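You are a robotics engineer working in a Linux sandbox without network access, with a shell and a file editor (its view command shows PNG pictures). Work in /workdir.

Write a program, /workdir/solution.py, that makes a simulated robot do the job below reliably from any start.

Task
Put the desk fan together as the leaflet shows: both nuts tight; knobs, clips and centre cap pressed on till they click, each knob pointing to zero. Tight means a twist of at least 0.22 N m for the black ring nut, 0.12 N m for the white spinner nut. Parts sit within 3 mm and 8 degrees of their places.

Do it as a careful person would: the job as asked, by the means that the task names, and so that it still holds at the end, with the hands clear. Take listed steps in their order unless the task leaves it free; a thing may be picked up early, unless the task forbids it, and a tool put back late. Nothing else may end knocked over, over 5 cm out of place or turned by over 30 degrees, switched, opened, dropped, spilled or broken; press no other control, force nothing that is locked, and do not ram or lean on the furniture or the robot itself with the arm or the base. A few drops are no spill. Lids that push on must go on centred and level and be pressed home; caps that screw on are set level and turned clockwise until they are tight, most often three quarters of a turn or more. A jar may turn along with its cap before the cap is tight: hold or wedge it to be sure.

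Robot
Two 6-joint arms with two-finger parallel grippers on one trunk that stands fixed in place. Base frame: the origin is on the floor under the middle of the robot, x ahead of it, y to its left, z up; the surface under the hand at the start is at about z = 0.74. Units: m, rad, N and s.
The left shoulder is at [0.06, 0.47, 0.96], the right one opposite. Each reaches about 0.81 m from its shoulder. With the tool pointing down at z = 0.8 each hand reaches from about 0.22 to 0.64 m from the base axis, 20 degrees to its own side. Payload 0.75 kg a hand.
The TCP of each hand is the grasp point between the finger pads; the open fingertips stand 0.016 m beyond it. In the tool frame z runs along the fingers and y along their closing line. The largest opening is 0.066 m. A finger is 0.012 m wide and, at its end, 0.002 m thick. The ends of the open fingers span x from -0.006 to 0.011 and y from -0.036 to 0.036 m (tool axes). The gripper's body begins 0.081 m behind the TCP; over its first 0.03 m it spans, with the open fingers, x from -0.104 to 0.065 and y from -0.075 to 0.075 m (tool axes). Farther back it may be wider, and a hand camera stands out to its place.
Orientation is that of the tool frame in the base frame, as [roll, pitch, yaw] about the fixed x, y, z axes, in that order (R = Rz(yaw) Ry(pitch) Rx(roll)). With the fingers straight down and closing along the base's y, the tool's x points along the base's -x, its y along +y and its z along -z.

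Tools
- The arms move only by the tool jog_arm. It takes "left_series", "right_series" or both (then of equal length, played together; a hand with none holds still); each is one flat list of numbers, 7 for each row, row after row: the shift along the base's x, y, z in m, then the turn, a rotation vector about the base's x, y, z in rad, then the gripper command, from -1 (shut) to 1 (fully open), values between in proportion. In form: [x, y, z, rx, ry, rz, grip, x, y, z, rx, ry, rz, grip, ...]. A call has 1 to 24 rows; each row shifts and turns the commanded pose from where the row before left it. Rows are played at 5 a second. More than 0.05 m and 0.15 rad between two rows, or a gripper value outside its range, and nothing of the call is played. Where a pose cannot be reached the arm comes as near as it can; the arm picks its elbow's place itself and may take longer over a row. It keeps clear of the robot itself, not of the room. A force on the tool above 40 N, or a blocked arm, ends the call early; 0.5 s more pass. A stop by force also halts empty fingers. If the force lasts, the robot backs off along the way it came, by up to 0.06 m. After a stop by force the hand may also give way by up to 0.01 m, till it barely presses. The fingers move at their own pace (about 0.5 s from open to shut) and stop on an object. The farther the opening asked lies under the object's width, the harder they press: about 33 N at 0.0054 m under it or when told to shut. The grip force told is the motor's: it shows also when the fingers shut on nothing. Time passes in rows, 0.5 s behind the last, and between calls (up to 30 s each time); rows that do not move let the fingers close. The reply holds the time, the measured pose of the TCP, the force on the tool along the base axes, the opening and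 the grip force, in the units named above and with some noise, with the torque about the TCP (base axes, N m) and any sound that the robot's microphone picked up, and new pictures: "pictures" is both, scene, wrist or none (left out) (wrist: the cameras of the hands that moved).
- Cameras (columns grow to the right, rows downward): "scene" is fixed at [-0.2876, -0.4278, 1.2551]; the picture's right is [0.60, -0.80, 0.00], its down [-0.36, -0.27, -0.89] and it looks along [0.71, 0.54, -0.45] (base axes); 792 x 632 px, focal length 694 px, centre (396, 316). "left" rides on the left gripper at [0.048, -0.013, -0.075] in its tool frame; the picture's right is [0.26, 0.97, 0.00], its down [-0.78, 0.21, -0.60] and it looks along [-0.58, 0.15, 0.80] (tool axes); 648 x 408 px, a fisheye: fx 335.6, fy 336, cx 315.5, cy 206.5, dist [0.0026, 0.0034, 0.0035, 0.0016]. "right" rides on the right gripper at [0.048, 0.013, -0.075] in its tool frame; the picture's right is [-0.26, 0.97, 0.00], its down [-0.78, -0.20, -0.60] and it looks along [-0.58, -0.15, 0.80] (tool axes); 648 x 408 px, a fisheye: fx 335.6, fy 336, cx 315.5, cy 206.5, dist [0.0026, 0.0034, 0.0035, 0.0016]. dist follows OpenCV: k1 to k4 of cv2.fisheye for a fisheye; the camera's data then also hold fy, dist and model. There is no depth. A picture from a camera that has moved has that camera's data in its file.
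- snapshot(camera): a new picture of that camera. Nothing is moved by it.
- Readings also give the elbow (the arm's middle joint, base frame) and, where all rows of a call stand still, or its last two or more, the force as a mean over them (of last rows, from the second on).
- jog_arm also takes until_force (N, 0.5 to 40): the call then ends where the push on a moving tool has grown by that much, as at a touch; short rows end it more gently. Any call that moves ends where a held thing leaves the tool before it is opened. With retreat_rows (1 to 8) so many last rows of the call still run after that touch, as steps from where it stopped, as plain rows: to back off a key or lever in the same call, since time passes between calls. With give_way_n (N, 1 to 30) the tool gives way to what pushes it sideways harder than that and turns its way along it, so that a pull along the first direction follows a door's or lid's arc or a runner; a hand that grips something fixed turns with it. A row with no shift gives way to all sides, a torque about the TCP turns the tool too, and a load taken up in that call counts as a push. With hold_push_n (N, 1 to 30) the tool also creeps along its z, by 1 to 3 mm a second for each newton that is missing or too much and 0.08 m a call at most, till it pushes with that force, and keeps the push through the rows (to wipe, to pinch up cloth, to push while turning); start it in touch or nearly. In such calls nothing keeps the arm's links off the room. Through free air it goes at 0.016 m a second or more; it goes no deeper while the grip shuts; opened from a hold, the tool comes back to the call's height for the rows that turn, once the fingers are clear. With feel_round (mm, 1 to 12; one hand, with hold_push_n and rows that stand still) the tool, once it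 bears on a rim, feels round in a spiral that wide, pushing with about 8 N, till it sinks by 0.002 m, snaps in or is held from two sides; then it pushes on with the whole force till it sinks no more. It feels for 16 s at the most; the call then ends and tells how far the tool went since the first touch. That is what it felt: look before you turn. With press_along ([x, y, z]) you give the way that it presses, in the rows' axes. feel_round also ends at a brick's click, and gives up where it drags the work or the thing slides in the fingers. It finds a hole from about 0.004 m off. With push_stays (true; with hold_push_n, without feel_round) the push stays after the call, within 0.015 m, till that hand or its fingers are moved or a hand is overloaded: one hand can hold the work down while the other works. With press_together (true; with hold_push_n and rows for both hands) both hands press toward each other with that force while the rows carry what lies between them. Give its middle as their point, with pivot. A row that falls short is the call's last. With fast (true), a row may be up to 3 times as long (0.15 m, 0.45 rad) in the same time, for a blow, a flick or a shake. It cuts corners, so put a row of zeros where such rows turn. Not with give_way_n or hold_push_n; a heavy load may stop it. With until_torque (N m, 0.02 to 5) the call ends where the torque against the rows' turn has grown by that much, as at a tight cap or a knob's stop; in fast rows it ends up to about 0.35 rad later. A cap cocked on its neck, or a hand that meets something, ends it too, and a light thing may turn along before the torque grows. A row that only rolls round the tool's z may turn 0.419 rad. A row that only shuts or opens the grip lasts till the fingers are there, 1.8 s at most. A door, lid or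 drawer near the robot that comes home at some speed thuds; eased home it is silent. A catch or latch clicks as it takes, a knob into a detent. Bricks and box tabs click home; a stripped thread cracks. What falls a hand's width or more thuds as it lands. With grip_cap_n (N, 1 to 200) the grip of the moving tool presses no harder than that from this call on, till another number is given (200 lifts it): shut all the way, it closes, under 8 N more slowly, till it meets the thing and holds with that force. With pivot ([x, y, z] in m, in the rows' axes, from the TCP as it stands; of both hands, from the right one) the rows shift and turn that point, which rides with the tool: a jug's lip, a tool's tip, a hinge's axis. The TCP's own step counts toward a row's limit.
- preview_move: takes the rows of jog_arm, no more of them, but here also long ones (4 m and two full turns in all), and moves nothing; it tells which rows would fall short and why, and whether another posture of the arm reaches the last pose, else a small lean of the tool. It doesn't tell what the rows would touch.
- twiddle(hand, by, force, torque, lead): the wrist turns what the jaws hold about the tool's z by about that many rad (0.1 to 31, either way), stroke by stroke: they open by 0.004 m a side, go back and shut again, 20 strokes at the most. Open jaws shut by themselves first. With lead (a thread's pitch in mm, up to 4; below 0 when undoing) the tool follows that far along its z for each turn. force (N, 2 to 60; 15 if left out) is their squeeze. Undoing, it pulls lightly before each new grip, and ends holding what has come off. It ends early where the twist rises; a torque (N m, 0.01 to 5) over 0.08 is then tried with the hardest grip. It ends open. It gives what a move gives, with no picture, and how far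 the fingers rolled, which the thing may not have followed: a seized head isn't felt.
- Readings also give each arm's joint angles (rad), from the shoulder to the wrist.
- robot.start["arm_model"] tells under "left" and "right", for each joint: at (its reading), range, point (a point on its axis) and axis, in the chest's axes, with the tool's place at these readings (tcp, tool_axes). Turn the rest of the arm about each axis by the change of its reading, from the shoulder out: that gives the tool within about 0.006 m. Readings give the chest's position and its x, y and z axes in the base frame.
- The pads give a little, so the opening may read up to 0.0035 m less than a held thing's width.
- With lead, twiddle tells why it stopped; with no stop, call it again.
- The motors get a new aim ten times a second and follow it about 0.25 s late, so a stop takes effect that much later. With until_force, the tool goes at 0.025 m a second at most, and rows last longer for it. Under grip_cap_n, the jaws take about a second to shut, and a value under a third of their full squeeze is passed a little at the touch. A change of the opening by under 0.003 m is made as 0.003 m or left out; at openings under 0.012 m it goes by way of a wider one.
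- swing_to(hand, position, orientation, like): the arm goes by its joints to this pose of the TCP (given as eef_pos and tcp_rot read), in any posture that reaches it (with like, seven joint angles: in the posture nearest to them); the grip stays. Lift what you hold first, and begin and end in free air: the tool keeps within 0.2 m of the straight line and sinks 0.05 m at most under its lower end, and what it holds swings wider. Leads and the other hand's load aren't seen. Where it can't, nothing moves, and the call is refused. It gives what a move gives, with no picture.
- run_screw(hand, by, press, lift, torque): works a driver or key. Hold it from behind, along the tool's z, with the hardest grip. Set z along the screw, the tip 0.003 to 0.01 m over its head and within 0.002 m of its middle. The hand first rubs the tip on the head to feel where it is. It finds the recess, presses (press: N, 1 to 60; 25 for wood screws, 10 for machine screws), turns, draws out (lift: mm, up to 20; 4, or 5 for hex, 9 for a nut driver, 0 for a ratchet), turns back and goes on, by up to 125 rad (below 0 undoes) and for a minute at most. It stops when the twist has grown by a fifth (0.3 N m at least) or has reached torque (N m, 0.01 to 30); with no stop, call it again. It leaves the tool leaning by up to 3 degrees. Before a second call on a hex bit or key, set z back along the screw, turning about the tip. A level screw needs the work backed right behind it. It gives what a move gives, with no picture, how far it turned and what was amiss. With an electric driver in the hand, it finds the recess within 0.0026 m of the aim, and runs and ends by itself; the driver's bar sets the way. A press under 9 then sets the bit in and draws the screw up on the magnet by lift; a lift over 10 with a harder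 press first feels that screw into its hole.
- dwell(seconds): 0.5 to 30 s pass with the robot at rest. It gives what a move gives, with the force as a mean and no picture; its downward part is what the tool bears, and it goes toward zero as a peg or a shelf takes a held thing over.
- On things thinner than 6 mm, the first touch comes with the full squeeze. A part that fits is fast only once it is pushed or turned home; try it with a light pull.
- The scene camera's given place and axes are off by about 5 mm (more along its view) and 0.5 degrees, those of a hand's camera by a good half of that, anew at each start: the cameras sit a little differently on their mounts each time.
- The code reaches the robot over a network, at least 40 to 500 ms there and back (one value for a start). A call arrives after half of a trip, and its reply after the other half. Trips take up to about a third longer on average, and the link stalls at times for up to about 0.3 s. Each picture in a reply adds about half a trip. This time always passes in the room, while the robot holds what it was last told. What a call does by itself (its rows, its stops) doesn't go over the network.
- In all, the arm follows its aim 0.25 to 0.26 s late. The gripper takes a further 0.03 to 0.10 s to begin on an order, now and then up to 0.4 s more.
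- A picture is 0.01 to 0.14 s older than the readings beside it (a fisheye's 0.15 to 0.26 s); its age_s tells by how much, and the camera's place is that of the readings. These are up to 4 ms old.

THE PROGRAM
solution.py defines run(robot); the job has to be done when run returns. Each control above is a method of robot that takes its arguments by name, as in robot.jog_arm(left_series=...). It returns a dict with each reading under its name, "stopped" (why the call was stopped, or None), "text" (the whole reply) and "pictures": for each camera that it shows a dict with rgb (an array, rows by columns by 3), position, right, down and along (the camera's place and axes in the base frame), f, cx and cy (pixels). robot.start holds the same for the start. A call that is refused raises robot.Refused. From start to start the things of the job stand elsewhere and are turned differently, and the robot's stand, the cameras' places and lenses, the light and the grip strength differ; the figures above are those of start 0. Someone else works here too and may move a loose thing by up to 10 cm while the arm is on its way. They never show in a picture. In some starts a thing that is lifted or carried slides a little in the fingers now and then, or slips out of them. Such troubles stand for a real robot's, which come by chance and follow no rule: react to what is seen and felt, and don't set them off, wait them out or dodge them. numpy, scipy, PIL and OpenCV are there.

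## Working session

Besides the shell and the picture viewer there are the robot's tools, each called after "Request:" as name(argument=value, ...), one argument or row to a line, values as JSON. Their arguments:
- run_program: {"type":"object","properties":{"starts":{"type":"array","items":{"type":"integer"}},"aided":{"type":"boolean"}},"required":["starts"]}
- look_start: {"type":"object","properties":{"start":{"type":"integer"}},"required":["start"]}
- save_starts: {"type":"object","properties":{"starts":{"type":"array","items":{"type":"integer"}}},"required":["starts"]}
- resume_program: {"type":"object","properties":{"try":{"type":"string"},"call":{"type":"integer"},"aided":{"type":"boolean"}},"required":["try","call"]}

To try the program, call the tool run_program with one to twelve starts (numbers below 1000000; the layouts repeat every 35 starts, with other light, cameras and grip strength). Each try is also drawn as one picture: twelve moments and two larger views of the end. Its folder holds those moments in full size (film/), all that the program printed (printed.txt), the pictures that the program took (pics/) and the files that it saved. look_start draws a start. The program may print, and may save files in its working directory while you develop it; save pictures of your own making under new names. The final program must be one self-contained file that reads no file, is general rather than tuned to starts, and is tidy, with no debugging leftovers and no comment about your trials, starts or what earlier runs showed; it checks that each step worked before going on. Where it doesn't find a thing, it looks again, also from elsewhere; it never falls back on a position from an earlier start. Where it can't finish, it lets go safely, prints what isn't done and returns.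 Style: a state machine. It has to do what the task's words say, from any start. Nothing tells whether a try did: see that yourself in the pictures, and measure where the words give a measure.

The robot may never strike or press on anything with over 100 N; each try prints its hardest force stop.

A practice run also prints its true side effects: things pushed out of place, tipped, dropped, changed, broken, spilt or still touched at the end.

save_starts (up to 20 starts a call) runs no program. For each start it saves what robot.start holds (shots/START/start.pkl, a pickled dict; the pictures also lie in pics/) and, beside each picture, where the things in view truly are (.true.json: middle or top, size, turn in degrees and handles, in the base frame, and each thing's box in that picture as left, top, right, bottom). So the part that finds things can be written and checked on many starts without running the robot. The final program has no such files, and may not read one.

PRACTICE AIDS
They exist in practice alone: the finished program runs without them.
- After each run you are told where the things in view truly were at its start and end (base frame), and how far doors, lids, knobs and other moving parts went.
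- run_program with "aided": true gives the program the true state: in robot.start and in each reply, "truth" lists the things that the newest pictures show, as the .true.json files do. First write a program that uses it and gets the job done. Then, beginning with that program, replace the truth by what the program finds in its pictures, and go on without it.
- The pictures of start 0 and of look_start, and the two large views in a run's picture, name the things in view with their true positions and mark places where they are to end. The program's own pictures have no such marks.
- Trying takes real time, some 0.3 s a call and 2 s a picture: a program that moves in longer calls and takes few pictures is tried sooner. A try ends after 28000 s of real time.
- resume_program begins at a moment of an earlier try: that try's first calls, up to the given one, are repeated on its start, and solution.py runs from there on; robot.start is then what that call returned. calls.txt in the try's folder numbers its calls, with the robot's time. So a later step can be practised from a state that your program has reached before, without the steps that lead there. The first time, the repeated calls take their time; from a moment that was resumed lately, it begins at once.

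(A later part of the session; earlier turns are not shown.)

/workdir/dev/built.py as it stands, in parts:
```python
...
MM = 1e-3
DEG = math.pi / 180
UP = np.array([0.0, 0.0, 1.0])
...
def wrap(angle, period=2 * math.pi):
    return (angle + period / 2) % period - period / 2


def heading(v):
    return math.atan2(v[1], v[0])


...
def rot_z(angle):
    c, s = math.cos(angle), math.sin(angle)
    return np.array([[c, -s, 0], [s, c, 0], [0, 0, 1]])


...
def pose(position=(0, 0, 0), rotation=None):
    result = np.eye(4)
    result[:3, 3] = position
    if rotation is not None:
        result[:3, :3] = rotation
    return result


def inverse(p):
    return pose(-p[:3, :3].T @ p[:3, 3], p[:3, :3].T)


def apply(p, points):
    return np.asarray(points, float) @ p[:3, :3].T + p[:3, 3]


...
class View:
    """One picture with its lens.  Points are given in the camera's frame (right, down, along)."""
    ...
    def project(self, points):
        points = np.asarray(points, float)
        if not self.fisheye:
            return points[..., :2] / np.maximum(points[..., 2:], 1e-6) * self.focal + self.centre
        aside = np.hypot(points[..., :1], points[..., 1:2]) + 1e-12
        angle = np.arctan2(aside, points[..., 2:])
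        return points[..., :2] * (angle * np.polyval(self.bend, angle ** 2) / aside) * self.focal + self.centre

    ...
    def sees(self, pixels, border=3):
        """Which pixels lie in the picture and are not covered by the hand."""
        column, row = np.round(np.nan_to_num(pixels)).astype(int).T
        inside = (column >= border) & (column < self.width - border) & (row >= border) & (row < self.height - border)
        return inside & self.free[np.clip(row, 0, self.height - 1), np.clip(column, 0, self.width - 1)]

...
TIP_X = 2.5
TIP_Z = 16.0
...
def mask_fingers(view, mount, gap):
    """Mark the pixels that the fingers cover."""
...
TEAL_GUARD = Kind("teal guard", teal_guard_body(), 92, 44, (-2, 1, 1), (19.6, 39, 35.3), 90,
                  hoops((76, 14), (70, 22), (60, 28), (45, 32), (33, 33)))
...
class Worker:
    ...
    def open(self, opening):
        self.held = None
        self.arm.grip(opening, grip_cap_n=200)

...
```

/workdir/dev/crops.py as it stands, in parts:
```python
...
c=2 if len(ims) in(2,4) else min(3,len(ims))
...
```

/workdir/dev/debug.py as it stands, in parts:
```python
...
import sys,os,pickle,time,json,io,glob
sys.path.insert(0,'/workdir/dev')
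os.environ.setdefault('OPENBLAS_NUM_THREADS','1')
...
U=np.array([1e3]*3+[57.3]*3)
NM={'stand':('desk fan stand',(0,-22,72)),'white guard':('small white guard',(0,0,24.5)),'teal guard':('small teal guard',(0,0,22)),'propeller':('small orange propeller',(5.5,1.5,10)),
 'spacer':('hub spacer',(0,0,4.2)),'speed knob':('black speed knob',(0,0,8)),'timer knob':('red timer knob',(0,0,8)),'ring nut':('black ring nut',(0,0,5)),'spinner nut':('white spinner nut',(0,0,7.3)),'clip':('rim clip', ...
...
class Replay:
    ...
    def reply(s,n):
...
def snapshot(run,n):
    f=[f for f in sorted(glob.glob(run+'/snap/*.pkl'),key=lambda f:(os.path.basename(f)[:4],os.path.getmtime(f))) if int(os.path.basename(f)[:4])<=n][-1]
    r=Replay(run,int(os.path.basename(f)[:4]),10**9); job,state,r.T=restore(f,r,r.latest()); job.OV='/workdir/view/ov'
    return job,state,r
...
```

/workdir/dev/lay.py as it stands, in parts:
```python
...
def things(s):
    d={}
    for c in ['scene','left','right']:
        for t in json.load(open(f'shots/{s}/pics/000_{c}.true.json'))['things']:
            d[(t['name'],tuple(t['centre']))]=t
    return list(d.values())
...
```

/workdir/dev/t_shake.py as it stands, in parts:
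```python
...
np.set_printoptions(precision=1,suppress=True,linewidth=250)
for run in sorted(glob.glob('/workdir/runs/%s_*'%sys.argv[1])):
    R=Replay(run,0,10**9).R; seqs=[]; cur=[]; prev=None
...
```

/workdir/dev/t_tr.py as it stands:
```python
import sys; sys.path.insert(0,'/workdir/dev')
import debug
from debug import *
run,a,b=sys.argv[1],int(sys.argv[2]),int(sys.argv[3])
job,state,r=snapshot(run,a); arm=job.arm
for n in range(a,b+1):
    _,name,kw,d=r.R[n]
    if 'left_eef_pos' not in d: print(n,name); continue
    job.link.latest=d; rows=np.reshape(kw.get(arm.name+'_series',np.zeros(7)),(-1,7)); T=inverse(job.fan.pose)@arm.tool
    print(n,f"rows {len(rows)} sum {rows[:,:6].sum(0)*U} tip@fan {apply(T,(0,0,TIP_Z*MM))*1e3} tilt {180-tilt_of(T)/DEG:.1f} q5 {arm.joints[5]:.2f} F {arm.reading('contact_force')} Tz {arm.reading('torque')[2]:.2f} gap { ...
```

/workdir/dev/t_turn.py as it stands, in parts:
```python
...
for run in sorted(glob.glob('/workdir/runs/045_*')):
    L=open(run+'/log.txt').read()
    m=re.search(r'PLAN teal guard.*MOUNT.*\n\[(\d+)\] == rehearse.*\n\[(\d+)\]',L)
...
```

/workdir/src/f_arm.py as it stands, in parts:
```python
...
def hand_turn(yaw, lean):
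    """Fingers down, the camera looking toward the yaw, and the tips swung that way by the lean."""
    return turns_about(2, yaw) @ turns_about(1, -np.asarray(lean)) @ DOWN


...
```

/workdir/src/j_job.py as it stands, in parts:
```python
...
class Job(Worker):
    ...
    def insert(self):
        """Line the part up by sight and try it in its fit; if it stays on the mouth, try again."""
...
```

```bash
cd /workdir; cat dev/crops.py; python - <<'EOF'
import cv2,numpy as np
r='/workdir/runs/047_start130/ov/'
ims=[cv2.resize(cv2.imread(r+f'{n:04d}.jpg'),None,fx=.6,fy=.6,interpolation=cv2.INTER_AREA) for n in (223,231,286,348)]
cv2.imwrite('/workdir/view/c.jpg',np.vstack([np.hstack(ims[:2]),np.hstack(ims[2:])]))
EOF
```

```text
"""crops.py run x0 y0 x1 y1 n1 n2 ... -> view/c.jpg (coordinates in the 2x overlay)"""
import sys,cv2,numpy as np
run=sys.argv[1]; x0,y0,x1,y1=map(int,sys.argv[2:6]); ims=[]
for n in sys.argv[6:]:
    im=cv2.imread(f'{run}/ov/{int(n):04d}.jpg' if not run.startswith('view') else f'view/ov/{int(n):04d}.jpg')[y0:y1,x0:x1].copy(); cv2.putText(im,n,(5,25),0,.8,(0,255,255),2); ims.append(im)
c=2 if len(ims) in(2,4) else min(3,len(ims))
while len(ims)%c: ims.append(ims[0]*0)
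im=np.vstack([np.hstack(ims[i:i+c]) for i in range(0,len(ims),c)]); s=min(1,1500/im.shape[1])
cv2.imwrite('view/c.jpg',cv2.resize(im,None,fx=s,fy=s,interpolation=cv2.INTER_AREA))
```

View /workdir/view/c.jpg

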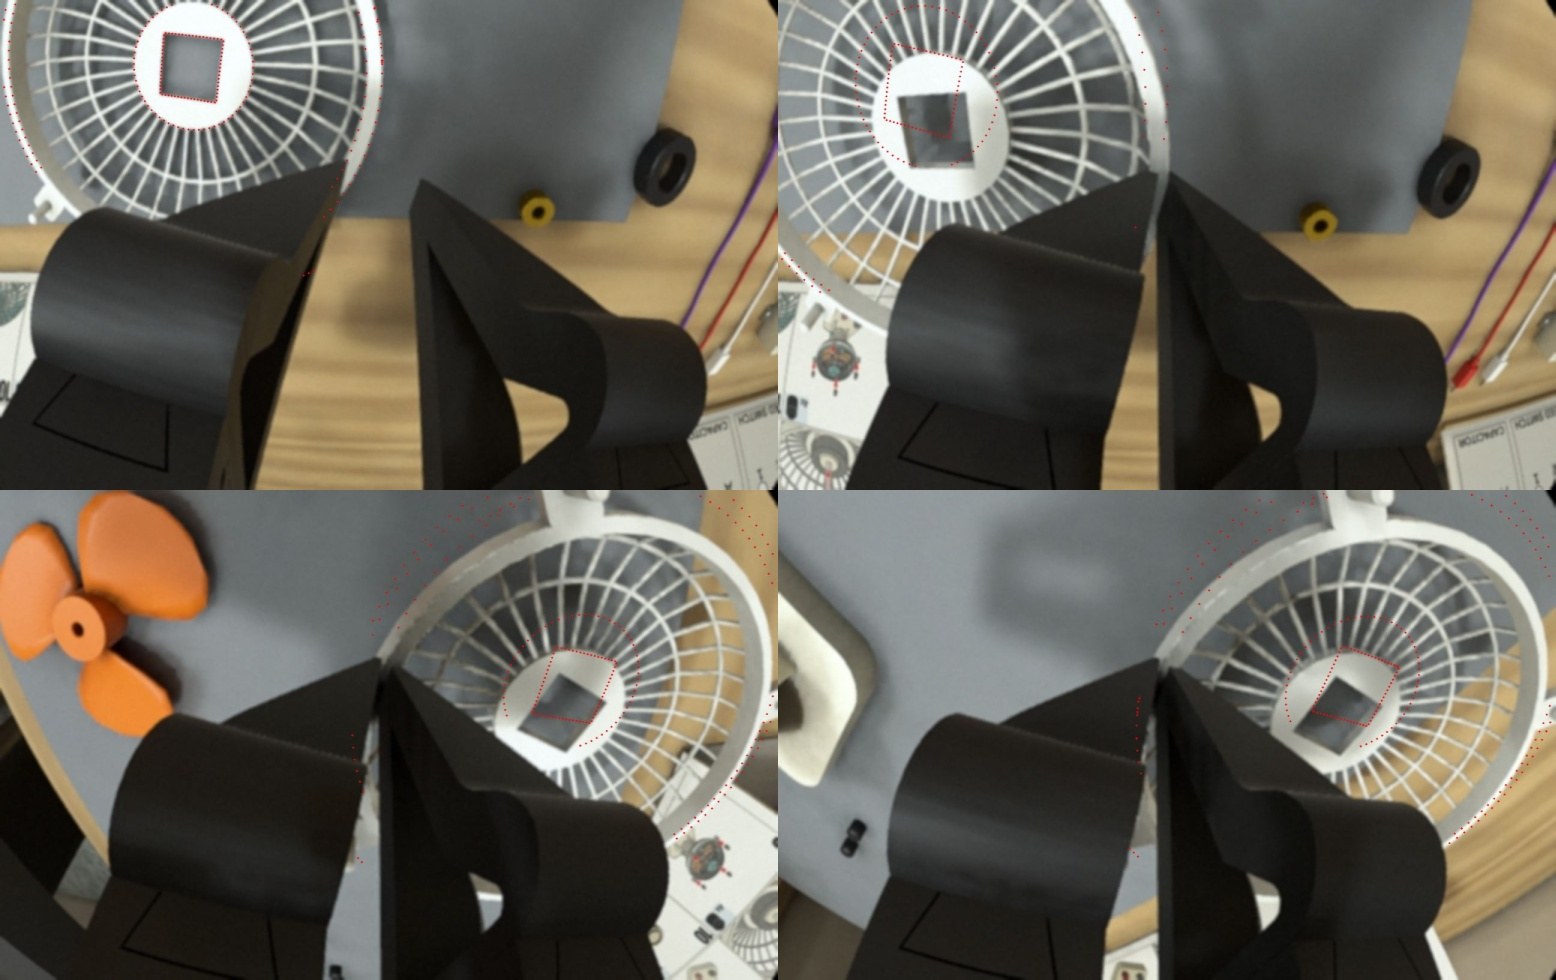

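```bash
cd /workdir; cat > dev/t_rim.py <<'EOF'
import sys; sys.path.insert(0,'/workdir/dev')
import debug,re
from debug import *
for run in sorted(sum((glob.glob('/workdir/runs/%s_*'%p) for p in sys.argv[1:]),[])):
    L=open(run+'/log.txt').read().split('\n'); k=None
    for i,l in enumerate(L):
        if 'PLAN' in l: k=l
        if '== take' in l and 'white guard' in k:
            n=int(l[1:l.index(']')])
            try: job,state,r=snapshot(run,n)
            except Exception as e: continue
            g=inverse(job.plan.thing.pose)@job.plan.grasp; a=wrap(heading(g[:3,3]),math.pi/2)/DEG
            h=[x for x in L[i:i+4] if 'held sup' in x]; s=[x for x in L[i:i+4] if 'shut' in x]
            print(run[14:],n,'aside %.0f lean %.0f'%(a,math.asin(job.plan.grasp[2,0])/-DEG),s and s[0].split('gap=')[1],h and h[0].split('held')[1])
EOF
python dev/t_rim.py 044 045 046 047
```

```text
Traceback (most recent call last):
  File "/workdir/dev/t_rim.py", line 5, in <module>
    L=open(run+'/log.txt').read().split('\n'); k=None
      ~~~~^^^^^^^^^^^^^^^^
FileNotFoundError: [Errno 2] No such file or directory: '/workdir/runs/044_start101/log.txt'
```

```bash
cd /workdir; python dev/t_rim.py 045 046 047 043 2>&1 | tail -50
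```

```text
Traceback (most recent call last):
  File "/workdir/dev/t_rim.py", line 5, in <module>
    L=open(run+'/log.txt').read().split('\n'); k=None
      ~~~~^^^^^^^^^^^^^^^^
FileNotFoundError: [Errno 2] No such file or directory: '/workdir/runs/043_start101/log.txt'
```

```bash
cd /workdir; ls -d runs/04*/log.txt | cut -c6-8 | uniq -c | tr '\n' ' '; python dev/t_rim.py 045 046 047 2>&1 | tail -50
```

```text
      8 045       8 046       8 047 045_start100 225 aside -2 lean -0 2.4   sup 0.83/201 d [ 3.9  0.7 -1.1  0.5  0.3  2.9]  
045_start101 210 aside 2 lean -0 2.4   sup 0.84/239 d [ 1.1 -0.9  0.1 -0.2  0.2  0.4]  
045_start102 185 aside -2 lean -0 2.5   sup 0.82/188 d [ 2.   0.2  0.  -0.5  0.6  0.3]  
045_start103 231 aside 2 lean -0 2.5   sup 0.84/249 d [ 1.6 -0.9  0.4  0.1 -0.3 -0.3]  
045_start104 199 aside 2 lean -0 2.3   sup 0.91/201 d [ 0.6  0.4 -0.2 -0.  -0.  -0.6]  
045_start105 267 aside 2 lean -0 2.5   sup 0.86/247 d [ 2.2 -3.3  0.5 -0.1 -0.2 -2.6]  
045_start106 211 aside -2 lean -0 2.6   sup 0.85/193 d [-0.3 -1.1  0.2 -0.5  0.4 -1.4]  
045_start107 245 aside 2 lean 20 3.2   sup 0.79/206 d [-2.9  2.2 -3.4  2.7 -1.1 -2.3]  
046_start108 201 aside -2 lean -0 4.5   sup 0.83/226 d [ 5.1  4.8 -9.9  7.5  0.1  3.8]  
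046_start109 269 aside 2 lean -0 2.3   sup 0.84/252 d [ 1.7  0.2 -0.8 -0.5 -0.2 -0.4]  
046_start110 262 aside 2 lean -0 2.3   sup 0.85/242 d [-4.5 -0.7  0.3  0.  -0.1  3.6]  
046_start111 204 aside 2 lean -0 2.2   sup 0.82/271 d [ 2.1 -6.5  0.3  0.1  0.3 -5.1]  
046_start112 208 aside -2 lean -0 2.5   sup 0.84/188 d [-5.1 -2.6 -0.2 -0.6  0.1 -4.7]  
046_start113 357 aside 2 lean -0 2.3   sup 0.85/257 d [ 1.9 -0.5 -0.2 -0.4 -0.2 -0.8]  
046_start114 264 aside -2 lean -0 2.4   sup 0.85/217 d [ 2.6 -0.3  0.2  0.2  0.4  1.7]  
046_start115 260 aside 2 lean -0 2.4   sup 0.86/217 d [ 1.1  1.3 -0.4 -0.2  0.3  1.3]  
047_start120 166 aside 2 lean -0 2.2   sup 0.88/216 d [-3.5  0.4  0.4  0.  -0.2  3.2]  
047_start121 173 aside 2 lean -0 2.4   sup 0.85/228 d [ 1.1 -2.6 -0.3  0.1  0.1 -1.7]  
047_start122 202 aside -2 lean -0 2.4   sup 0.84/178 d [-1.4 -0.4 -0.5 -0.1  0.3 -1.1]  
047_start124 237 aside -2 lean -0 3.1   sup 0.87/198 d [-0.4  0.6 -1.9  1.3  0.5 -0.3]  
047_start127 245 aside -2 lean -0 3.3   sup 0.80/229 d [ 3.6  1.1 -3.9  2.8  0.6  2.6]  
047_start130 223 aside -2 lean -0 1.7   sup 0.23/161 d [-1.2 -0.2  0.9 -0.7 -1.5 -6.5]  
047_start130 281 aside 2 lean -0 1.7   sup 0.21/226 d [ 0.2 -1.1  1.1 -1.7  0.5  6.7]  
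047_start130 338 aside 2 lean -0 1.7   sup 0.21/232 d [ 1.8 -0.9  0.5 -1.4 -0.1  1. ]  
047_start130 400 aside -2 lean -0 1.7   sup 0.19/158 d [-1.3 -1.1  1.5 -0.2 -1.  -4.8]  
047_start130 462 aside 2 lean -0 1.7   sup 0.22/224 d [ 0.7 -0.8  1.9 -1.3  0.7 -4.9]  
047_start130 568 aside 0 lean 10 1.7   sup 0.25/220 d [-0.5 -1.   1.6 -4.4  2.7  3.3]  
047_start130 629 aside -2 lean -0 1.7   sup 0.23/185 d [-1.2  1.   0.1 -1.   0.7  6.5]  
047_start135 181 aside -2 lean -0 2.6   sup 0.85/180 d [ 0.2 -0.3  0.1 -0.5  0.4 -0.8]  
047_start137 211 aside 2 lean -0 2.4   sup 0.85/251 d [ 0.5 -0.7  0.3 -0.4 -0.3  0.8]  
```

```bash
cd /workdir; cat > /tmp/t.py <<'EOF'
import sys; sys.path.insert(0,'/workdir/dev')
from debug import *
R=Replay('/workdir/runs/047_start130',0,10**9).R
for n in list(range(222,241))+list(range(281,290)):
    d=R[n][3]; t=[t for t in d.get('truth',[]) if 'white guard' in t['name']]
    print(n,R[n][1],np.array(d.get('left_eef_pos',0))*1e3,np.array(d.get('left_tcp_rot',0))/DEG,d.get('left_finger_gap'),d.get('left_gripper_force'),d.get('left_contact_force'),[(x['centre'],x['yaw'],x['tilt']) for x in t] if d['pictures'] else '')
R=Replay('/workdir/runs/047_start137',0,10**9).R
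for n in list(range(211,220)):
    d=R[n][3]; t=[t for t in d.get('truth',[]) if 'white guard' in t['name']]
    print(n,R[n][1],np.array(d.get('left_eef_pos',0))*1e3,np.array(d.get('left_tcp_rot',0))/DEG,d.get('left_finger_gap'),d.get('left_gripper_force'),d.get('left_contact_force'),[(x['centre'],x['yaw'],x['tilt']) for x in t] if d['pictures'] else '')
EOF
python /tmp/t.py
```

```text
222 jog_arm [511.3 239.9 873.5] [-177.6   10.   155.7] 0.0188 0.0 [10.4, -4.8, -2.0] [([0.555, 0.23, 0.772], 76.0, 0)]
223 jog_arm [580.4 306.8 832.6] [-176.8   -1.4  165.9] 0.0188 0.1 [-12.9, 3.3, 1.2] [([0.555, 0.23, 0.772], 76.0, 0)]
224 jog_arm [579.4 304.5 808.5] [-176.8   -1.4  166. ] 0.0188 0.0 [1.8, -0.3, 2.9] 
225 jog_arm [580.  304.9 807.9] [-177.    -1.2  166.2] 0.0188 0.1 [-1.3, 0.7, -0.2] 
226 jog_arm [580.4 305.8 806.9] [-177.2   -1.   166.4] 0.0188 0.0 [1.4, -0.4, -2.0] 
227 jog_arm [581.8 303.4 798.3] [-176.7   -0.6  166.4] 0.0188 0.1 [-7.7, 2.3, 2.6] 
228 jog_arm [579.2 306.1 794.9] [-177.2   -1.6  166.2] 0.0188 0.2 [-2.7, 0.8, 1.5] 
229 jog_arm [580.1 306.1 794.7] [-177.2   -1.3  166.4] 0.0188 0.0 [5.1, -1.2, -1.4] 
230 jog_arm [579.6 305.7 794.8] [-177.2   -1.4  166.6] 0.0017 32.2 [4.9, -1.7, -0.9] 
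231 jog_arm [578.6 306.4 824.1] [-177.3   -1.4  166.3] 0.0017 32.6 [0.4, -0.8, -5.6] [([0.567, 0.231, 0.8], 86.0, 1)]
232 jog_arm [578.7 306.3 824.8] [-177.3   -1.4  166.4] 0.0017 32.8 [-1.3, -0.1, -1.5] 
233 jog_arm [578.7 306.3 825. ] [-177.3   -1.4  166.4] 0.0017 32.7 [-1.9, 0.0, -2.3] 
234 jog_arm [577.9 306.6 840.7] [-177.3   -1.4  166.4] 0.0017 33.1 [0.1, -0.2, -6.2] [([0.567, 0.231, 0.817], 86.0, 1)]
235 jog_arm [580.6 308.7 825.1] [-176.3   -1.3  152.6] 0.0017 33.3 [-0.2, 0.1, 2.0] 
236 jog_arm [582.6 308.8 800.1] [-176.4   -1.   152.9] 0.0017 32.7 [0.2, 0.1, 2.7] 
237 jog_arm [584.  310.3 793. ] [-176.5   -0.8  153.2] 0.0017 32.9 [-2.6, 1.5, 5.5] 
238 jog_arm [584.2 310.3 793.1] [-176.5   -0.8  153.2] 0.0017 33.2 [-3.7, 1.3, 1.1] 
239 jog_arm [584.4 310.2 793.3] [-176.5   -0.8  153.1] 0.0139 0.0 [-3.9, 1.5, -0.7] 
240 jog_arm [586.4 309.9 829.3] [-176.6   -0.6  153.2] 0.0139 0.0 [0.5, 0.4, -4.3] [([0.555, 0.238, 0.772], 73.0, 0)]
281 jog_arm [489.6 255.7 831.8] [-178.4    2.8   73.4] 0.0178 0.0 [10.3, -4.2, -2.5] [([0.555, 0.238, 0.772], 73.0, 0)]
282 jog_arm [486.3 255.8 807.5] [-178.6    2.6   73.4] 0.0178 0.1 [1.7, -0.5, 2.5] 
283 jog_arm [485.8 255.  808.1] [-178.4    2.8   73.6] 0.0178 0.2 [-3.0, 1.3, -1.1] 
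284 jog_arm [486.3 255.4 795.6] [-178.2    2.6   73.8] 0.0178 0.1 [0.4, 0.3, 2.9] 
285 jog_arm [486.4 254.3 795.6] [-178.3    2.7   73.5] 0.0017 32.6 [-3.9, 1.4, 0.3] 
286 jog_arm [487.  254.1 825.7] [-178.2    2.7   73.5] 0.0017 33.1 [0.2, -0.3, -5.2] [([0.556, 0.223, 0.802], 62.0, 0)]
287 jog_arm [488.1 253.8 826.2] [-178.4    2.7   73.5] 0.0017 32.9 [-0.9, 0.3, -1.3] 
288 jog_arm [488.2 253.7 826.3] [-178.4    2.7   73.5] 0.0017 32.6 [-2.4, 1.5, -1.6] 
289 jog_arm [488.2 253.3 841.8] [-178.4    2.7   73.5] 0.0017 33.0 [-0.3, 0.3, -5.2] [([0.557, 0.223, 0.817], 62.0, 1)]
211 jog_arm [454.1 306.9 827.9] [180.    0.9  90.4] 0.0186 0.0 [1.0, -0.1, 3.0] [([0.529, 0.31, 0.772], -90.0, 0)]
212 jog_arm [454.5 306.9 805.6] [179.9   0.9  90.4] 0.0186 0.1 [1.2, -0.2, 3.2] 
213 jog_arm [453.5 307.1 805.5] [-179.8    0.9   90.8] 0.0186 0.1 [-2.0, 1.7, -0.4] 
214 jog_arm [453.9 306.8 805.7] [-179.9    1.    90.4] 0.0186 0.0 [0.4, -1.5, 0.0] 
215 jog_arm [454.4 306.8 805.7] [-180.     1.    90.7] 0.0186 0.0 [0.2, -0.6, 0.0] 
216 jog_arm [454.5 306.6 805.9] [-180.     1.    90.5] 0.0186 0.0 [0.1, -0.2, -1.6] 
217 jog_arm [453.4 307.  806.1] [-179.7    0.9   90.6] 0.0186 0.1 [0.5, -0.4, -0.4] 
218 jog_arm [454.5 306.7 806.2] [-180.     1.    90.7] 0.0186 0.0 [1.3, -1.5, -0.5] 
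219 jog_arm [454.9 306.2 794.1] [179.8   1.1  90.7] 0.0186 0.0 [1.5, -0.4, 2.6] 
```

```bash
cd /workdir; awk '/^\[512\]/{f=1} f{print; n++} n>22{exit}' runs/047_start120/log.txt | cut -c1-170; python - <<'EOF'
import cv2,numpy as np
r='/workdir/runs/047_start120/ov/'
ims=[cv2.resize(cv2.imread(r+f'{n:04d}.jpg'),None,fx=.6,fy=.6,interpolation=cv2.INTER_AREA) for n in (493,498,504,508)]
cv2.imwrite('/workdir/view/c.jpg',np.vstack([np.hstack(ims[:2]),np.hstack(ims[2:])]))
EOF
```

```text
[512]   held sup 0.66/35 d [-0.9 -0.1 -0.6 -0.3  1.4 -6.2]  
[512]   fan sup 0.55/103 d [ 0.2  0.1 -0.  -0.   0.  -0. ] part-seat [-0.6  0.5 17.5 -0.2  1.6 -6.2] TRUE-seat [ 0.1  1.1 17.7] yaw -5 tilt 2
[514]   aimed [-0.2 -0.5  6.3 -3.1  0.  -1.5] F=[ 0.7 -1.4 -0.8] gap=18.5 TRUE-seat [ 0.1  0.1 18.7] yaw 1 tilt 1
[515]   probed 6.2 F=[ 1.6  2.2 10.8] gap=18.5 TRUE-seat [ 2.1  2.1 12.7] yaw 1 tilt 1
[516]   held sup 0.60/50 d [ 0.3 -0.1 -0.3  0.3  0.3 -5.2]  
[516]   fan sup 0.55/97 d [ 0.1  0.1  0.1 -0.   0.  -0. ] part-seat [ 2.2  2.  12.3  0.6 -0.4 -5.1] TRUE-seat [ 2.1  2.1 12.7] yaw 1 tilt 1
[517]   held sup 0.58/50 d [-0.1 -0.1 -0.  -0.2  0.1  0.2]  
[517]   fan sup 0.59/125 d [-0.1 -0.1 -0.   0.  -0.  -0. ] part-seat [ 2.7  2.3 24.5  0.6 -0.3 -5.2] TRUE-seat [ 2.1  2.1 24.7] yaw 1 tilt 1
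[519]   held sup 0.58/50 d [-0.1 -0.   0.1 -0.1  0.  -0. ]  
[519]   fan sup 0.53/105 d [-0.1  0.2 -0.  -0.  -0.  -0. ] part-seat [-0.5  0.7 19.5 -0.   0.2  0. ] TRUE-seat [ 0.1  1.1 19.7] yaw 6 tilt 1
[525]   aimed [-0.3 -0.2  7.9 -2.8  1.8 -0.6] F=[-2.3 -3.5 -1.9] gap=18.5 TRUE-seat [ 0.1  0.1 20.7] yaw 6 tilt 1
[526]   probed -0.5 F=[0.8 0.8 4. ] gap=18.5 TRUE-seat [0.1 0.1 6.7] yaw 7 tilt 1
[527]   held sup 0.57/49 d [ 0.2 -0.1 -0.3 -0.3  0.1  0.5]  
[527]   fan sup 0.48/78 d [ 0.1  0.2  0.  -0.   0.  -0. ] part-seat [-0.1 -0.7  5.8 -0.6  0.2  0.7] TRUE-seat [0.1 0.1 6.7] yaw 7 tilt 1
[528]   seated 0.5 F=[0.6 1.5 5.6] gap=18.5 TRUE-seat [1.1 1.1 1.7] yaw 7 tilt 1
[530] == inspect t=1272 cpu=133
[531]   fan sup 0.89/9 d [ 0.1 -0.2  0.2  0.  -0.  -0. ]  
[531]   on fan sup 0.68/71 d [-0.6  0.5  0.4  0.2  0.   0.7]  TRUE-seat [ 1.1  1.1 -0.3] yaw 7 tilt 0
[531] == choose t=1274 cpu=134
   PLAN clip right at [ 560. -298.] lean 10 cost 0.8 MOUNT [ 59.6 -59.6]
[531] == approach t=1274 cpu=138
[532]   loose sup 0.92/62 d [ 1.5  1.  -2.3 -0.1 -0.3 -0. ] at [ 561.5 -297.   745.5] yaw -0 tilt 0 TRUE [ 555. -302.  754.] yaw -162.0 tilt 0
[533]   loose sup 0.94/62 d [-0.9  0.3  0.7  0.2  0.1  0. ] at [ 560.7 -296.8  746.2] yaw 0 tilt 0 TRUE [ 555. -302.  754.] yaw -162.0 tilt 0
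```

View /workdir/view/c.jpg

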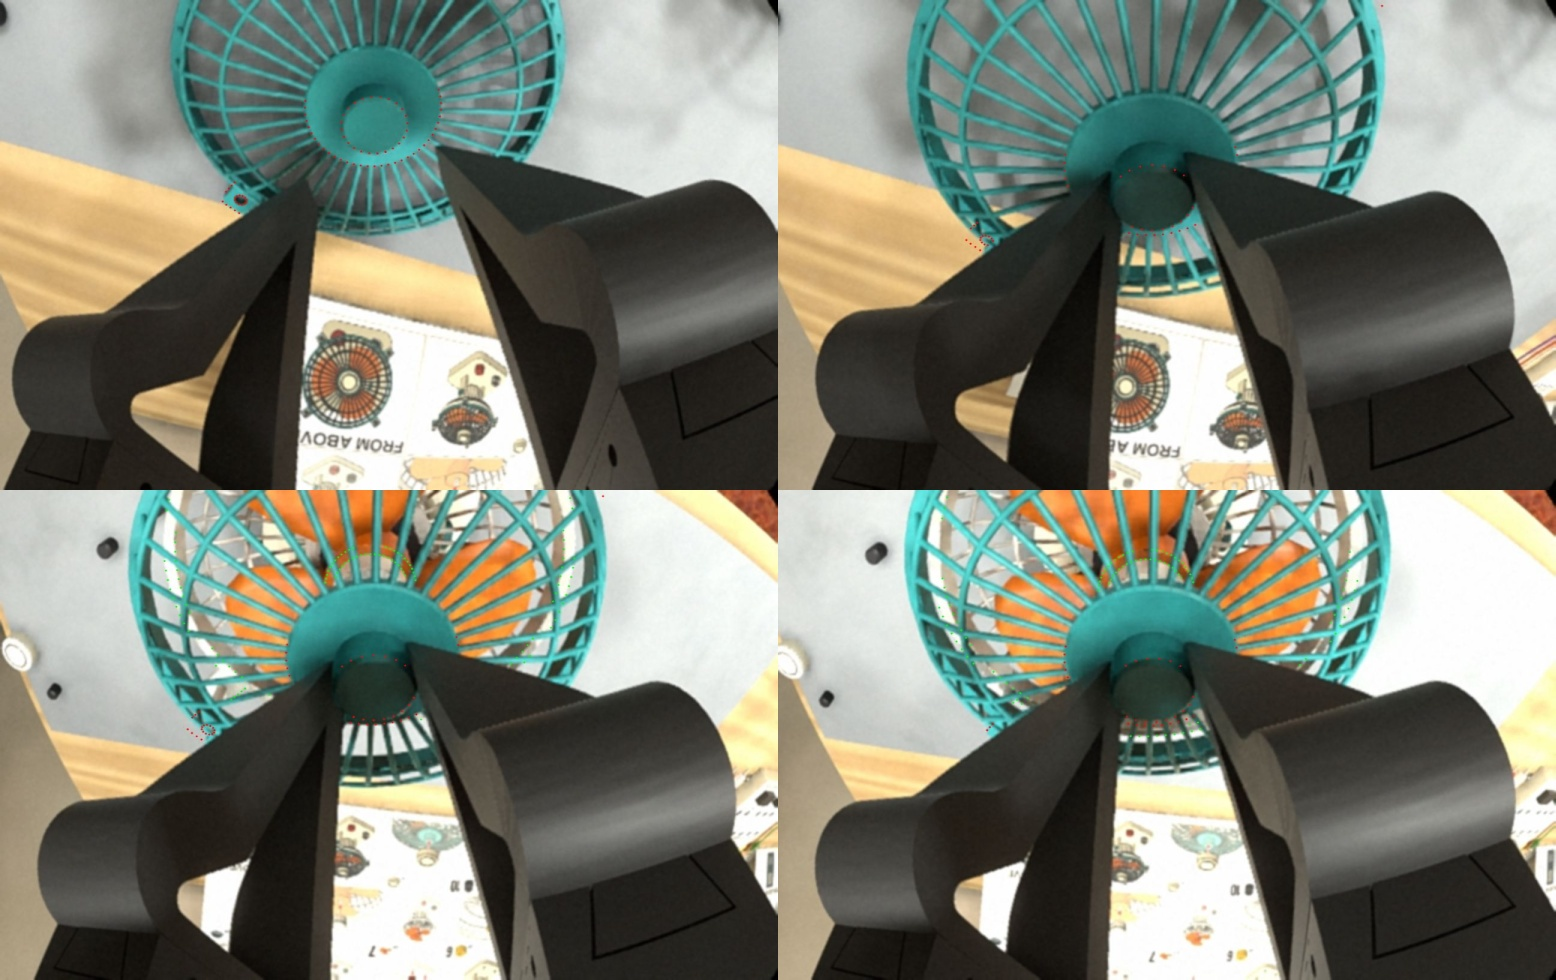

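```bash
cd /workdir; awk '/^\[56[5-9]\]|^\[57[0-9]\]/{f=1} f{print; n++} n>36{exit}' runs/047_start135/log.txt | cut -c1-175; cat > /tmp/t.py <<'EOF'
import sys; sys.path.insert(0,'/workdir/dev')
from debug import *
job,state,r=snapshot('/workdir/runs/047_start120',498)
for arm in job.arms:
  d=r.reply(0)['pictures'][arm.name] if False else None
  for lean in (-20,0,10,20,30,40):
    v=copy.copy(job.room.things[0].views[0]) if job.room.things[0].views else View(r.reply(498)['pictures']['right'])
    mask_fingers(v,arm.mount,.018)
    tool=pose((0,0,0),hand_turn(0,lean*DEG))@pose((-TIP_X*MM,0,TEAL_GUARD.hold_z-TEAL_GUARD.tips_z-TIP_Z*MM))
    cam=tool@arm.mount; out=[]
    for yaw in range(0,90,10):
        n=0
        for a in range(0,360,90):
            c=np.array([[79,-7,0],[91,-7,0],[91,7,0],[79,7,0]])*MM@rot_z((yaw+a)*DEG).T-TEAL_GUARD.hold_z*UP
            n+=v.sees(v.project(apply(inverse(cam),c))).all()
        out.append(int(n))
    print(arm.name,lean,out)
EOF
python /tmp/t.py
```

```text
[567]   shut [ 3.3 -0.1 20.8] F=[-1.1 -0.4  0.1] gap=11.7 
[568]   held sup 0.94/24 d [ 0.4 -0.1  1.1 -0.2  0.2  0. ]  
[568] == offer t=1382 cpu=127
[570]   held sup 0.77/23 d [ 0.1  0.  -0.   0.  -0.1 -0. ]  
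[570]   fan sup 0.71/54 d [-2.6  0.3 -0.  -0.  -0.1  0.1] part-seat [ 0.9  0.6 18.1  0.2 -0.2  0.3] TRUE-seat [ 1.3  0.1 21.7] yaw 0 tilt 0
[570] == insert t=1388 cpu=127
[572]   held sup 0.75/23 d [ 0.1 -0.3  0.4 -0.1 -0.3  0. ]  
[572]   fan sup 0.74/44 d [-0.2  0.5 -0.4 -0.   0.   0.2] part-seat [ 0.2 -1.2 14.1 -0.1 -0.3 -0.1] TRUE-seat [ 1.3 -0.9 16.7] yaw 0 tilt 0
[574]   aimed [-0.2  0.2  6.2  6.7 -2.7  0.8] F=[5.9 8.3 0.8] gap=11.7 TRUE-seat [ 0.3  0.1 16.7] yaw 0 tilt 1
[575]   probed 0.8 F=[1.4 1.7 1.3] gap=11.7 TRUE-seat [-0.7  1.1  4.7] yaw 0 tilt 1
[576]   held sup 0.41/24 d [-0.1  0.1  0.  -0.   0.   0. ]  
[576]   fan sup 0.70/39 d [ 0.6  0.1  1.   0.2 -0.   0.1] part-seat [-1.6  1.1  1.9  0.2 -0.1  0.1] TRUE-seat [-0.7  1.1  4.7] yaw 0 tilt 1
[576]   seated 0.4 F=[1.4 1.7 1.3] gap=11.7 TRUE-seat [-0.7  1.1  4.7] yaw 0 tilt 1
[576] == press t=1397 cpu=128
[577]   bear 4 F=[-1.9 -2.4  2.7] gap=11.7 
[578]   bear 8 F=[-5.2 -5.1 10.1] gap=11.7 
[579]   bear 12 F=[ 4.2  3.5 18.6] gap=11.7 
[580]   bear 16 F=[ 0.7  0.  19.3] gap=11.7 
[581]   bear 20 F=[ 5.7  8.3 28.4] gap=11.7 
[583] == inspect t=1409 cpu=128
[584]   fan sup 0.72/96 d [-1.2  0.1 -0.7 -0.   0.2 -0. ]  
[584]   on fan sup 0.52/62 d [-0.6  0.5  9.9 -0.2 -1.9 -0. ]  TRUE-seat [-0.7  0.1  0.7] yaw 0 tilt 0
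Setback in step 'inspect': the clip is not in its place
[584] == recover t=1411 cpu=128
[587] == survey t=1416 cpu=128
[611]   turn sup 0.41/129 d [-91.3   8.    0.1  -0.4  -0.2   0.8]  
[611]   turn sup 0.81/201 d [ 3.1 -3.4  0.1 -0.3  0.2 -0.9]  
   stand [357.5   8.9] -97 things cen(401,-178) cli(540,-114) cli(657,-87) 12
[611] == revisit t=1500 cpu=149
[613] == inspect t=1531 cpu=149
[614]   fan sup 0.66/95 d [-2.   3.2  0.1  0.2 -0.1  0.3]  
[614]   on fan sup 0.49/62 d [-0.6  1.2  8.3  1.2 -1.   0. ]  TRUE-seat [-0.7  0.1  0.7] yaw 0 tilt 0
Setback in step 'inspect': the clip is not in its place
[614] == recover t=1533 cpu=150
[617] == survey t=1538 cpu=150
[641]   turn sup 0.69/270 d [ 3.3 -0.9 -0.7  0.2 -0.1  0.2]  
   stand [358.8  11.2] -97 things cen(400,-175) cli(539,-113) cli(657,-86) 12
left -20 [3, 2, 2, 1, 1, 1, 0, 1, 1]
left 0 [3, 3, 2, 1, 1, 0, 0, 0, 2]
left 10 [3, 3, 2, 2, 1, 0, 0, 1, 1]
left 20 [2, 3, 2, 2, 1, 0, 0, 1, 1]
left 30 [2, 3, 2, 2, 2, 1, 1, 1, 1]
left 40 [1, 3, 2, 2, 3, 2, 2, 1, 1]
right -20 [3, 1, 1, 0, 1, 1, 1, 2, 2]
right 0 [3, 2, 0, 0, 0, 1, 1, 3, 3]
right 10 [2, 2, 1, 0, 0, 1, 2, 2, 3]
right 20 [2, 1, 1, 0, 0, 2, 2, 2, 3]
right 30 [2, 1, 1, 1, 1, 2, 2, 2, 3]
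right 40 [1, 1, 1, 2, 2, 3, 2, 2, 3]
```

```bash
cd /workdir; awk '/^\[641\] ==/{f=1} f{print; n++} n>16{exit}' runs/047_start135/log.txt | cut -c1-175; grep -c "snap" runs/047_start135/log.txt; grep "!!" runs/047_start135/log.txt | cut -c1-100; grep -h "on fan" runs/04[67]_*/log.txt | awk '{print $5}' | grep -c "/6[0-9]"; python dev/crops.py runs/047_start135 380 60 900 500 570 576 584 614
```

```text
7
[139] !! heard: snap
[162] !! heard: snap
[312] !! stopped in row 5 (left hand): the torque grew by the amount asked; the commanded pose is no
[487] !! stopped in row 5 (left hand): the torque grew by the amount asked; the commanded pose is no
[555] !! heard: snap
[655] !! heard: snap
[708] !! heard: snap
[797] !! heard: snap
[799] !! heard: pop
[821] !! heard: snap
125
```

View /workdir/view/c.jpg

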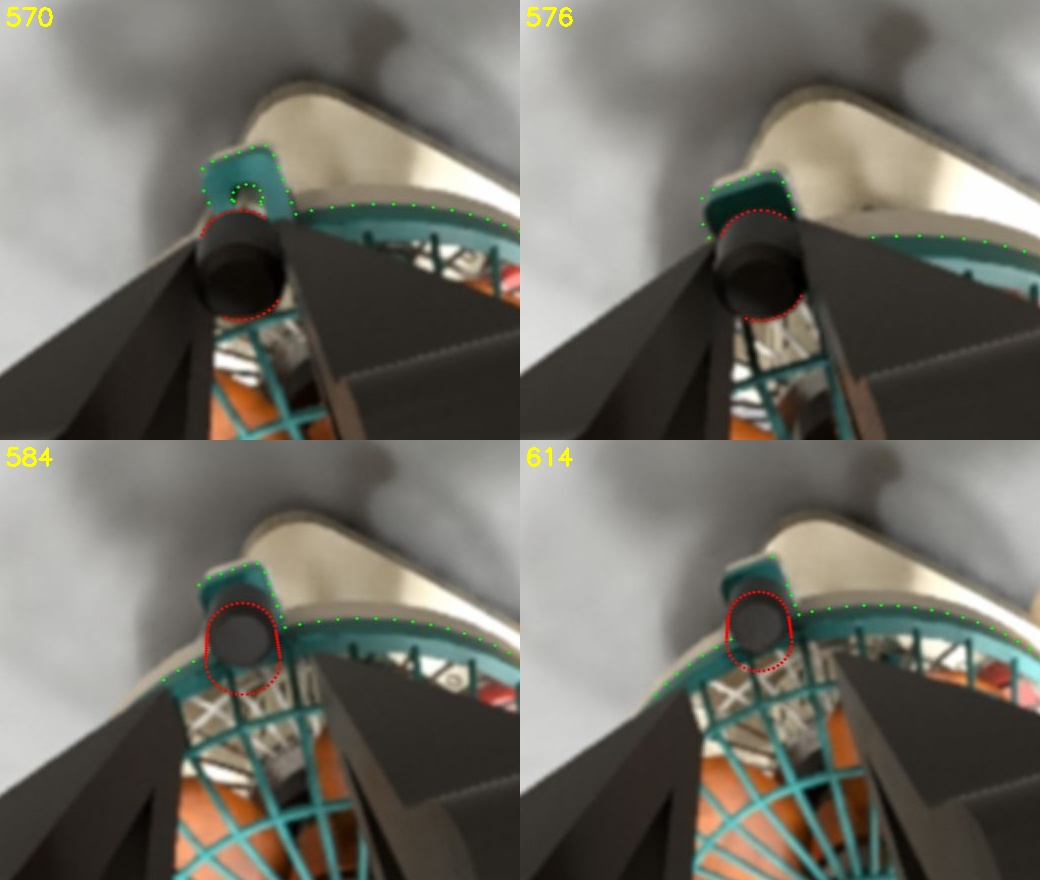

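```bash
cd /workdir; grep -h "heard" runs/04[567]_*/log.txt | sed 's/.*heard/heard/' | sort | uniq -c; grep -H "pop" runs/04[567]_*/log.txt; awk '/^\[78[5-9]\]/{f=1} f{print; n++} n>17{exit}' runs/047_start135/log.txt | cut -c1-175; python dev/t_tr.py runs/047_start135 792 801 | cut -c1-200
```

```text
      2 heard: pop
    129 heard: snap
      2 heard: thud
      1 heard: thud | stopped in row 4 (left hand): the force on the tool passed its limit at 45 N (the readings are from after the stop);
      1 heard: thud, thud, thud, thud
runs/047_start124/log.txt:[692] !! heard: pop
runs/047_start135/log.txt:[799] !! heard: pop
[786]   held sup 0.93/24 d [ 0.4  0.3  1.1  0.3 -0.3  0. ]  
[786]   fan sup 0.70/79 d [-2.4  0.5 -0.3 -0.   0.3  0.1] part-seat [ 2.7  0.6 20.6  0.6 -0.8 -0.1] TRUE-seat [ 1.8  0.9 19.7] yaw 0 tilt 1
[786] == insert t=1986 cpu=201
[788]   held sup 0.88/24 d [ 0.   0.1  0.2  0.1 -0.  -0. ]  
[788]   fan sup 0.67/78 d [-0.4 -0.1 -0.   0.1  0.2  0.1] part-seat [-0.3 -0.4 15.7 -0.4 -0.2 -0.1] TRUE-seat [-1.2 -0.1 14.7] yaw 0 tilt 1
[788]   aimed [-0.4 -0.4  7.9 -6.6 -4.3 -1.6] F=[ 10.  -12.4  -0.2] gap=11.7 TRUE-seat [-1.2 -0.1 14.7] yaw 0 tilt 1
[789]   probed 0.2 F=[ 3.6 -4.   8.4] gap=11.7 TRUE-seat [-1.2 -0.1  0.7] yaw 0 tilt 1
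[790]   held sup 0.49/24 d [ 0.1  0.1  0.2  0.1  0.  -0. ]  
[790]   fan sup 0.69/51 d [-0.8 -0.5  0.2 -0.2  0.3  0. ] part-seat [ 0.2  0.1  2.6 -0.3 -0.8 -0. ] TRUE-seat [-1.2 -0.1  0.7] yaw 0 tilt 1
[793]   seated 1.0 F=[ 1.7  0.1 11.6] gap=11.7 TRUE-seat [-1.1  0.3  0.7] yaw 0 tilt 1
[793] == press t=1996 cpu=202
[794]   bear 4 F=[-3.8  4.1  9. ] gap=11.7 
[795]   bear 8 F=[-3.3  3.6 11.7] gap=11.7 
[796]   bear 12 F=[ 4.3 -5.9 19.7] gap=11.7 
[797] !! heard: snap
[797]   bear 16 F=[ 6.2 -5.9 21.7] gap=11.6 
[799] !! heard: pop
[799] == inspect t=2005 cpu=202
792 rows 3 sum [-0.2  0.2 -1.6 -0.   0.  -0. ] tip@fan [-58.3  58.5 134.5] tilt 1.0 q5 1.54 F [ 3.2 -4.1 12.5] Tz 0.00 gap 11.7 
793 rows 3 sum [-0.  0. -0.  0.  0. -0.] tip@fan [-58.2  58.6 134.5] tilt 1.0 q5 1.54 F [ 1.7  0.1 11.6] Tz 0.01 gap 11.7 
794 rows 3 sum [-0.4  0.1 -0.4  0.4  0.2  0.1] tip@fan [-58.2  58.5 134.5] tilt 1.1 q5 1.54 F [-3.8  4.1  9. ] Tz -0.03 gap 11.7 
795 rows 4 sum [-1.4  1.6 -6.6  0.6  0.5  0.1] tip@fan [-58.4  58.4 134.4] tilt 1.4 q5 1.54 F [-3.3  3.6 11.7] Tz 0.06 gap 11.7 
796 rows 4 sum [-1.5  2.  -6.6  0.5  0.4 -0.1] tip@fan [-58.6  58.4 134.2] tilt 1.6 q5 1.54 F [ 4.3 -5.9 19.7] Tz 0.05 gap 11.7 
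797 rows 4 sum [-1.6  2.  -6.7  0.5  0.4 -0. ] tip@fan [-58.9  58.4 130.7] tilt 1.6 q5 1.54 F [ 6.2 -5.9 21.7] Tz 0.03 gap 11.6 
798 rows 4 sum [ 6.1 -7.  31.8 -3.3 -3.  -0.1] tip@fan [-58.8  58.3 130.8] tilt 1.8 q5 1.54 F [ 3.4 -4.2  0.1] Tz 0.04 gap 11.4 
799 rows 3 sum [-0.1 -0.1  0.1 -0.1 -0.  -0. ] tip@fan [-58.9  58.5 131.2] tilt 1.8 q5 1.54 F [ 4.1 -4.1  0.2] Tz 0.01 gap 22.4 
800 rows 5 sum [ 0.1 -0.1 41.6 -0.9 -0.8  0.1] tip@fan [-58.3  57.9 164.4] tilt 2.3 q5 1.55 F [ 0.7 -0.3 -3. ] Tz -0.01 gap 22.4 
801 rows 22 sum [-139.8  365.5   73.3   -2.3    2.8  139.2] tip@fan [-396.7 -127.8  253.4] tilt 0.9 q5 -0.27 F [ 3.9 -2.2  3.6] Tz 0.00 gap 22.4 
```

```bash
cd /workdir; sed -n '/^\[799\] ==/,+4p' runs/047_start135/log.txt | cut -c1-175;  sed -n '/^\[686\]/,+14p' runs/047_start124/log.txt | cut -c1-175; python dev/t_tr.py runs/047_start124 686 694 | cut -c1-200; cat > /tmp/t.py <<'EOF'
import sys; sys.path.insert(0,'/workdir/dev')
from debug import *
for run,ns in (('135',(797,799)),('124',(692,))):
    R=Replay('/workdir/runs/047_start'+run,0,10**9).R
    for n in ns: print([l for l in R[n][3]['text'].split('\n') if 'heard' in l])
    last=max(n for n in R if R[n][3].get('truth') and any('clip' in t['name'] for t in R[n][3]['truth']))
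    print(last,[t for t in R[last][3]['truth'] if 'clip' in t['name']])
EOF
python /tmp/t.py; ls runs/047_start135; cat runs/047_start135/printed.txt | tail -5
```

```text
[799] == inspect t=2005 cpu=202
[800]   fan sup 0.60/139 d [-0.8 -0.7 -0.  -0.6  0.2  0.1]  
[800]   on fan sup 0.76/62 d [ 0.5 -0.8  2.5  0.9 -1.1  0. ]  TRUE-seat [-1.1  0.3  0.7] yaw 0 tilt 0
[800] == choose t=2007 cpu=203
   PLAN centre cap right at [ 400.8 -175.4] lean 10 cost 0.5 MOUNT [0. 0.]
[686]   held sup 0.67/27 d [ 0.   0.3  0.4 -0.2  0.1  0. ]  
[686]   fan sup 0.75/97 d [-0.2 -0.2 -0.5 -0.   0.1  0. ] part-seat [ 0.  -0.  13.5 -0.1  0.2  0.1] TRUE-seat [-0.5 -0.4 11.7] yaw 0 tilt 2
[686]   aimed [ 0.   0.   5.7 -2.3  3.9  1.7] F=[-1.4  2.2  1. ] gap=11.7 TRUE-seat [-0.5 -0.4 11.7] yaw 0 tilt 2
[687]   probed 0.4 F=[ 2.  -0.5  4.2] gap=11.7 TRUE-seat [-0.5 -1.4  0.7] yaw 0 tilt 2
[688]   held sup 0.26/25 d [-0.2 -0.2  0.7 -0.  -0.   0. ]  
[688]   fan sup 0.74/62 d [-0.6 -0.1  1.2 -0.2  0.2 -0.2] part-seat [-0.6 -0.7  1.4  0.   0.2  0.3] TRUE-seat [-0.5 -1.4  0.7] yaw 0 tilt 2
[688]   seated -0.1 F=[ 2.  -0.5  4.2] gap=11.7 TRUE-seat [-0.5 -1.4  0.7] yaw 0 tilt 2
[688] == press t=1488 cpu=160
[689]   bear 4 F=[-5.9  5.6  7.5] gap=11.7 
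[690]   bear 8 F=[-7.   6.3 12.4] gap=11.7 
[691] !! heard: snap
[691]   bear 12 F=[-6.   4.  18.4] gap=11.7 
[692] !! heard: pop
[693] == inspect t=1495 cpu=160
[694]   fan sup 0.79/116 d [ 0.6 -1.1  0.3 -0.4 -0.1  0.1]  
686 snapshot
687 rows 5 sum [  0.3  -0.2 -12.9  -0.   -0.   -0.1] tip@fan [-54.8  55.1 134.2] tilt 28.8 q5 1.77 F [ 2.  -0.5  4.2] Tz -0.15 gap 11.7 
688 snapshot
689 rows 4 sum [ 1.3  2.5 -5.3  1.   0.1 -0.1] tip@fan [-54.7  55.  133.9] tilt 29.0 q5 1.78 F [-5.9  5.6  7.5] Tz 0.13 gap 11.7 
690 rows 4 sum [-0.   2.8 -7.8  0.8  0.2 -0.2] tip@fan [-54.8  55.4 133.6] tilt 28.7 q5 1.77 F [-7.   6.3 12.4] Tz 0.11 gap 11.7 
691 rows 4 sum [ 0.2  2.8 -7.7  1.4  0.1 -0.1] tip@fan [-54.5  55.2 132.7] tilt 28.5 q5 1.77 F [-6.   4.  18.4] Tz 0.05 gap 11.7 
692 rows 4 sum [ 0.6 -9.3 30.4 -3.4 -1.3  0.1] tip@fan [-54.2  55.3 134.2] tilt 28.5 q5 1.77 F [ 2.5 -2.2  0.2] Tz 0.00 gap 11.7 
693 rows 3 sum [ 0.1 -0.3  1.5  0.1  0.1 -0. ] tip@fan [-54.1  55.2 134.4] tilt 28.6 q5 1.77 F [ 1.7 -1.6 -0.7] Tz -0.07 gap 22.6 
694 rows 5 sum [-0.3  0.3 41.  -0.7 -0.9 -0.3] tip@fan [-53.9  56.4 165.3] tilt 28.5 q5 1.72 F [ 1.4 -2.3 -4.6] Tz 0.10 gap 22.6 
['heard: snap']
['heard: pop']
825 [{'name': 'rim clip', 'centre': [0.287, -0.04, 0.883], 'size': [0.013, 0.013, 0.013], 'yaw': -123.0, 'tilt': 0, 'foot_top_z': [0.877, 0.89]}, {'name': 'rim clip', 'centre': [0.42, 0.061, 0.884], 'size': [0.013, 0.013, 0.013], 'yaw': -162.0, 'tilt': 0, 'foot_top_z': [0.878, 0.891]}, {'name': 'rim clip', 'centre': [0.404, -0.056, 0.883], 'size': [0.013, 0.013, 0.013], 'yaw': 113.0, 'tilt': 0, 'foot_top_z': [0.877, 0.89]}, {'name': 'rim clip', 'centre': [0.302, 0.077, 0.883], 'size': [0.013, 0.013, 0.013], 'yaw': 143.0, 'tilt': 0, 'foot_top_z': [0.877, 0.89]}]
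['heard: pop']
774 [{'name': 'rim clip', 'centre': [0.298, 0.061, 0.883], 'size': [0.013, 0.013, 0.013], 'yaw': 163.0, 'tilt': 0, 'foot_top_z': [0.877, 0.89]}, {'name': 'rim clip', 'centre': [0.416, 0.058, 0.884], 'size': [0.013, 0.013, 0.013], 'yaw': -153.0, 'tilt': 0, 'foot_top_z': [0.878, 0.891]}, {'name': 'rim clip', 'centre': [0.295, -0.058, 0.883], 'size': [0.013, 0.013, 0.013], 'yaw': 160.0, 'tilt': 0, 'foot_top_z': [0.877, 0.89]}, {'name': 'rim clip', 'centre': [0.414, -0.06, 0.883], 'size': [0.013, 0.013, 0.013], 'yaw': -33.0, 'tilt': 0, 'foot_top_z': [0.877, 0.89]}]
calls.txt
film
film.png
log.txt
ov
pics
printed.txt
rec.pkl
snap
solution.py
Setback in step 'inspect': the clip is not in its place
Setback in step 'inspect': the clip is not in its place
The fan is put together.
```

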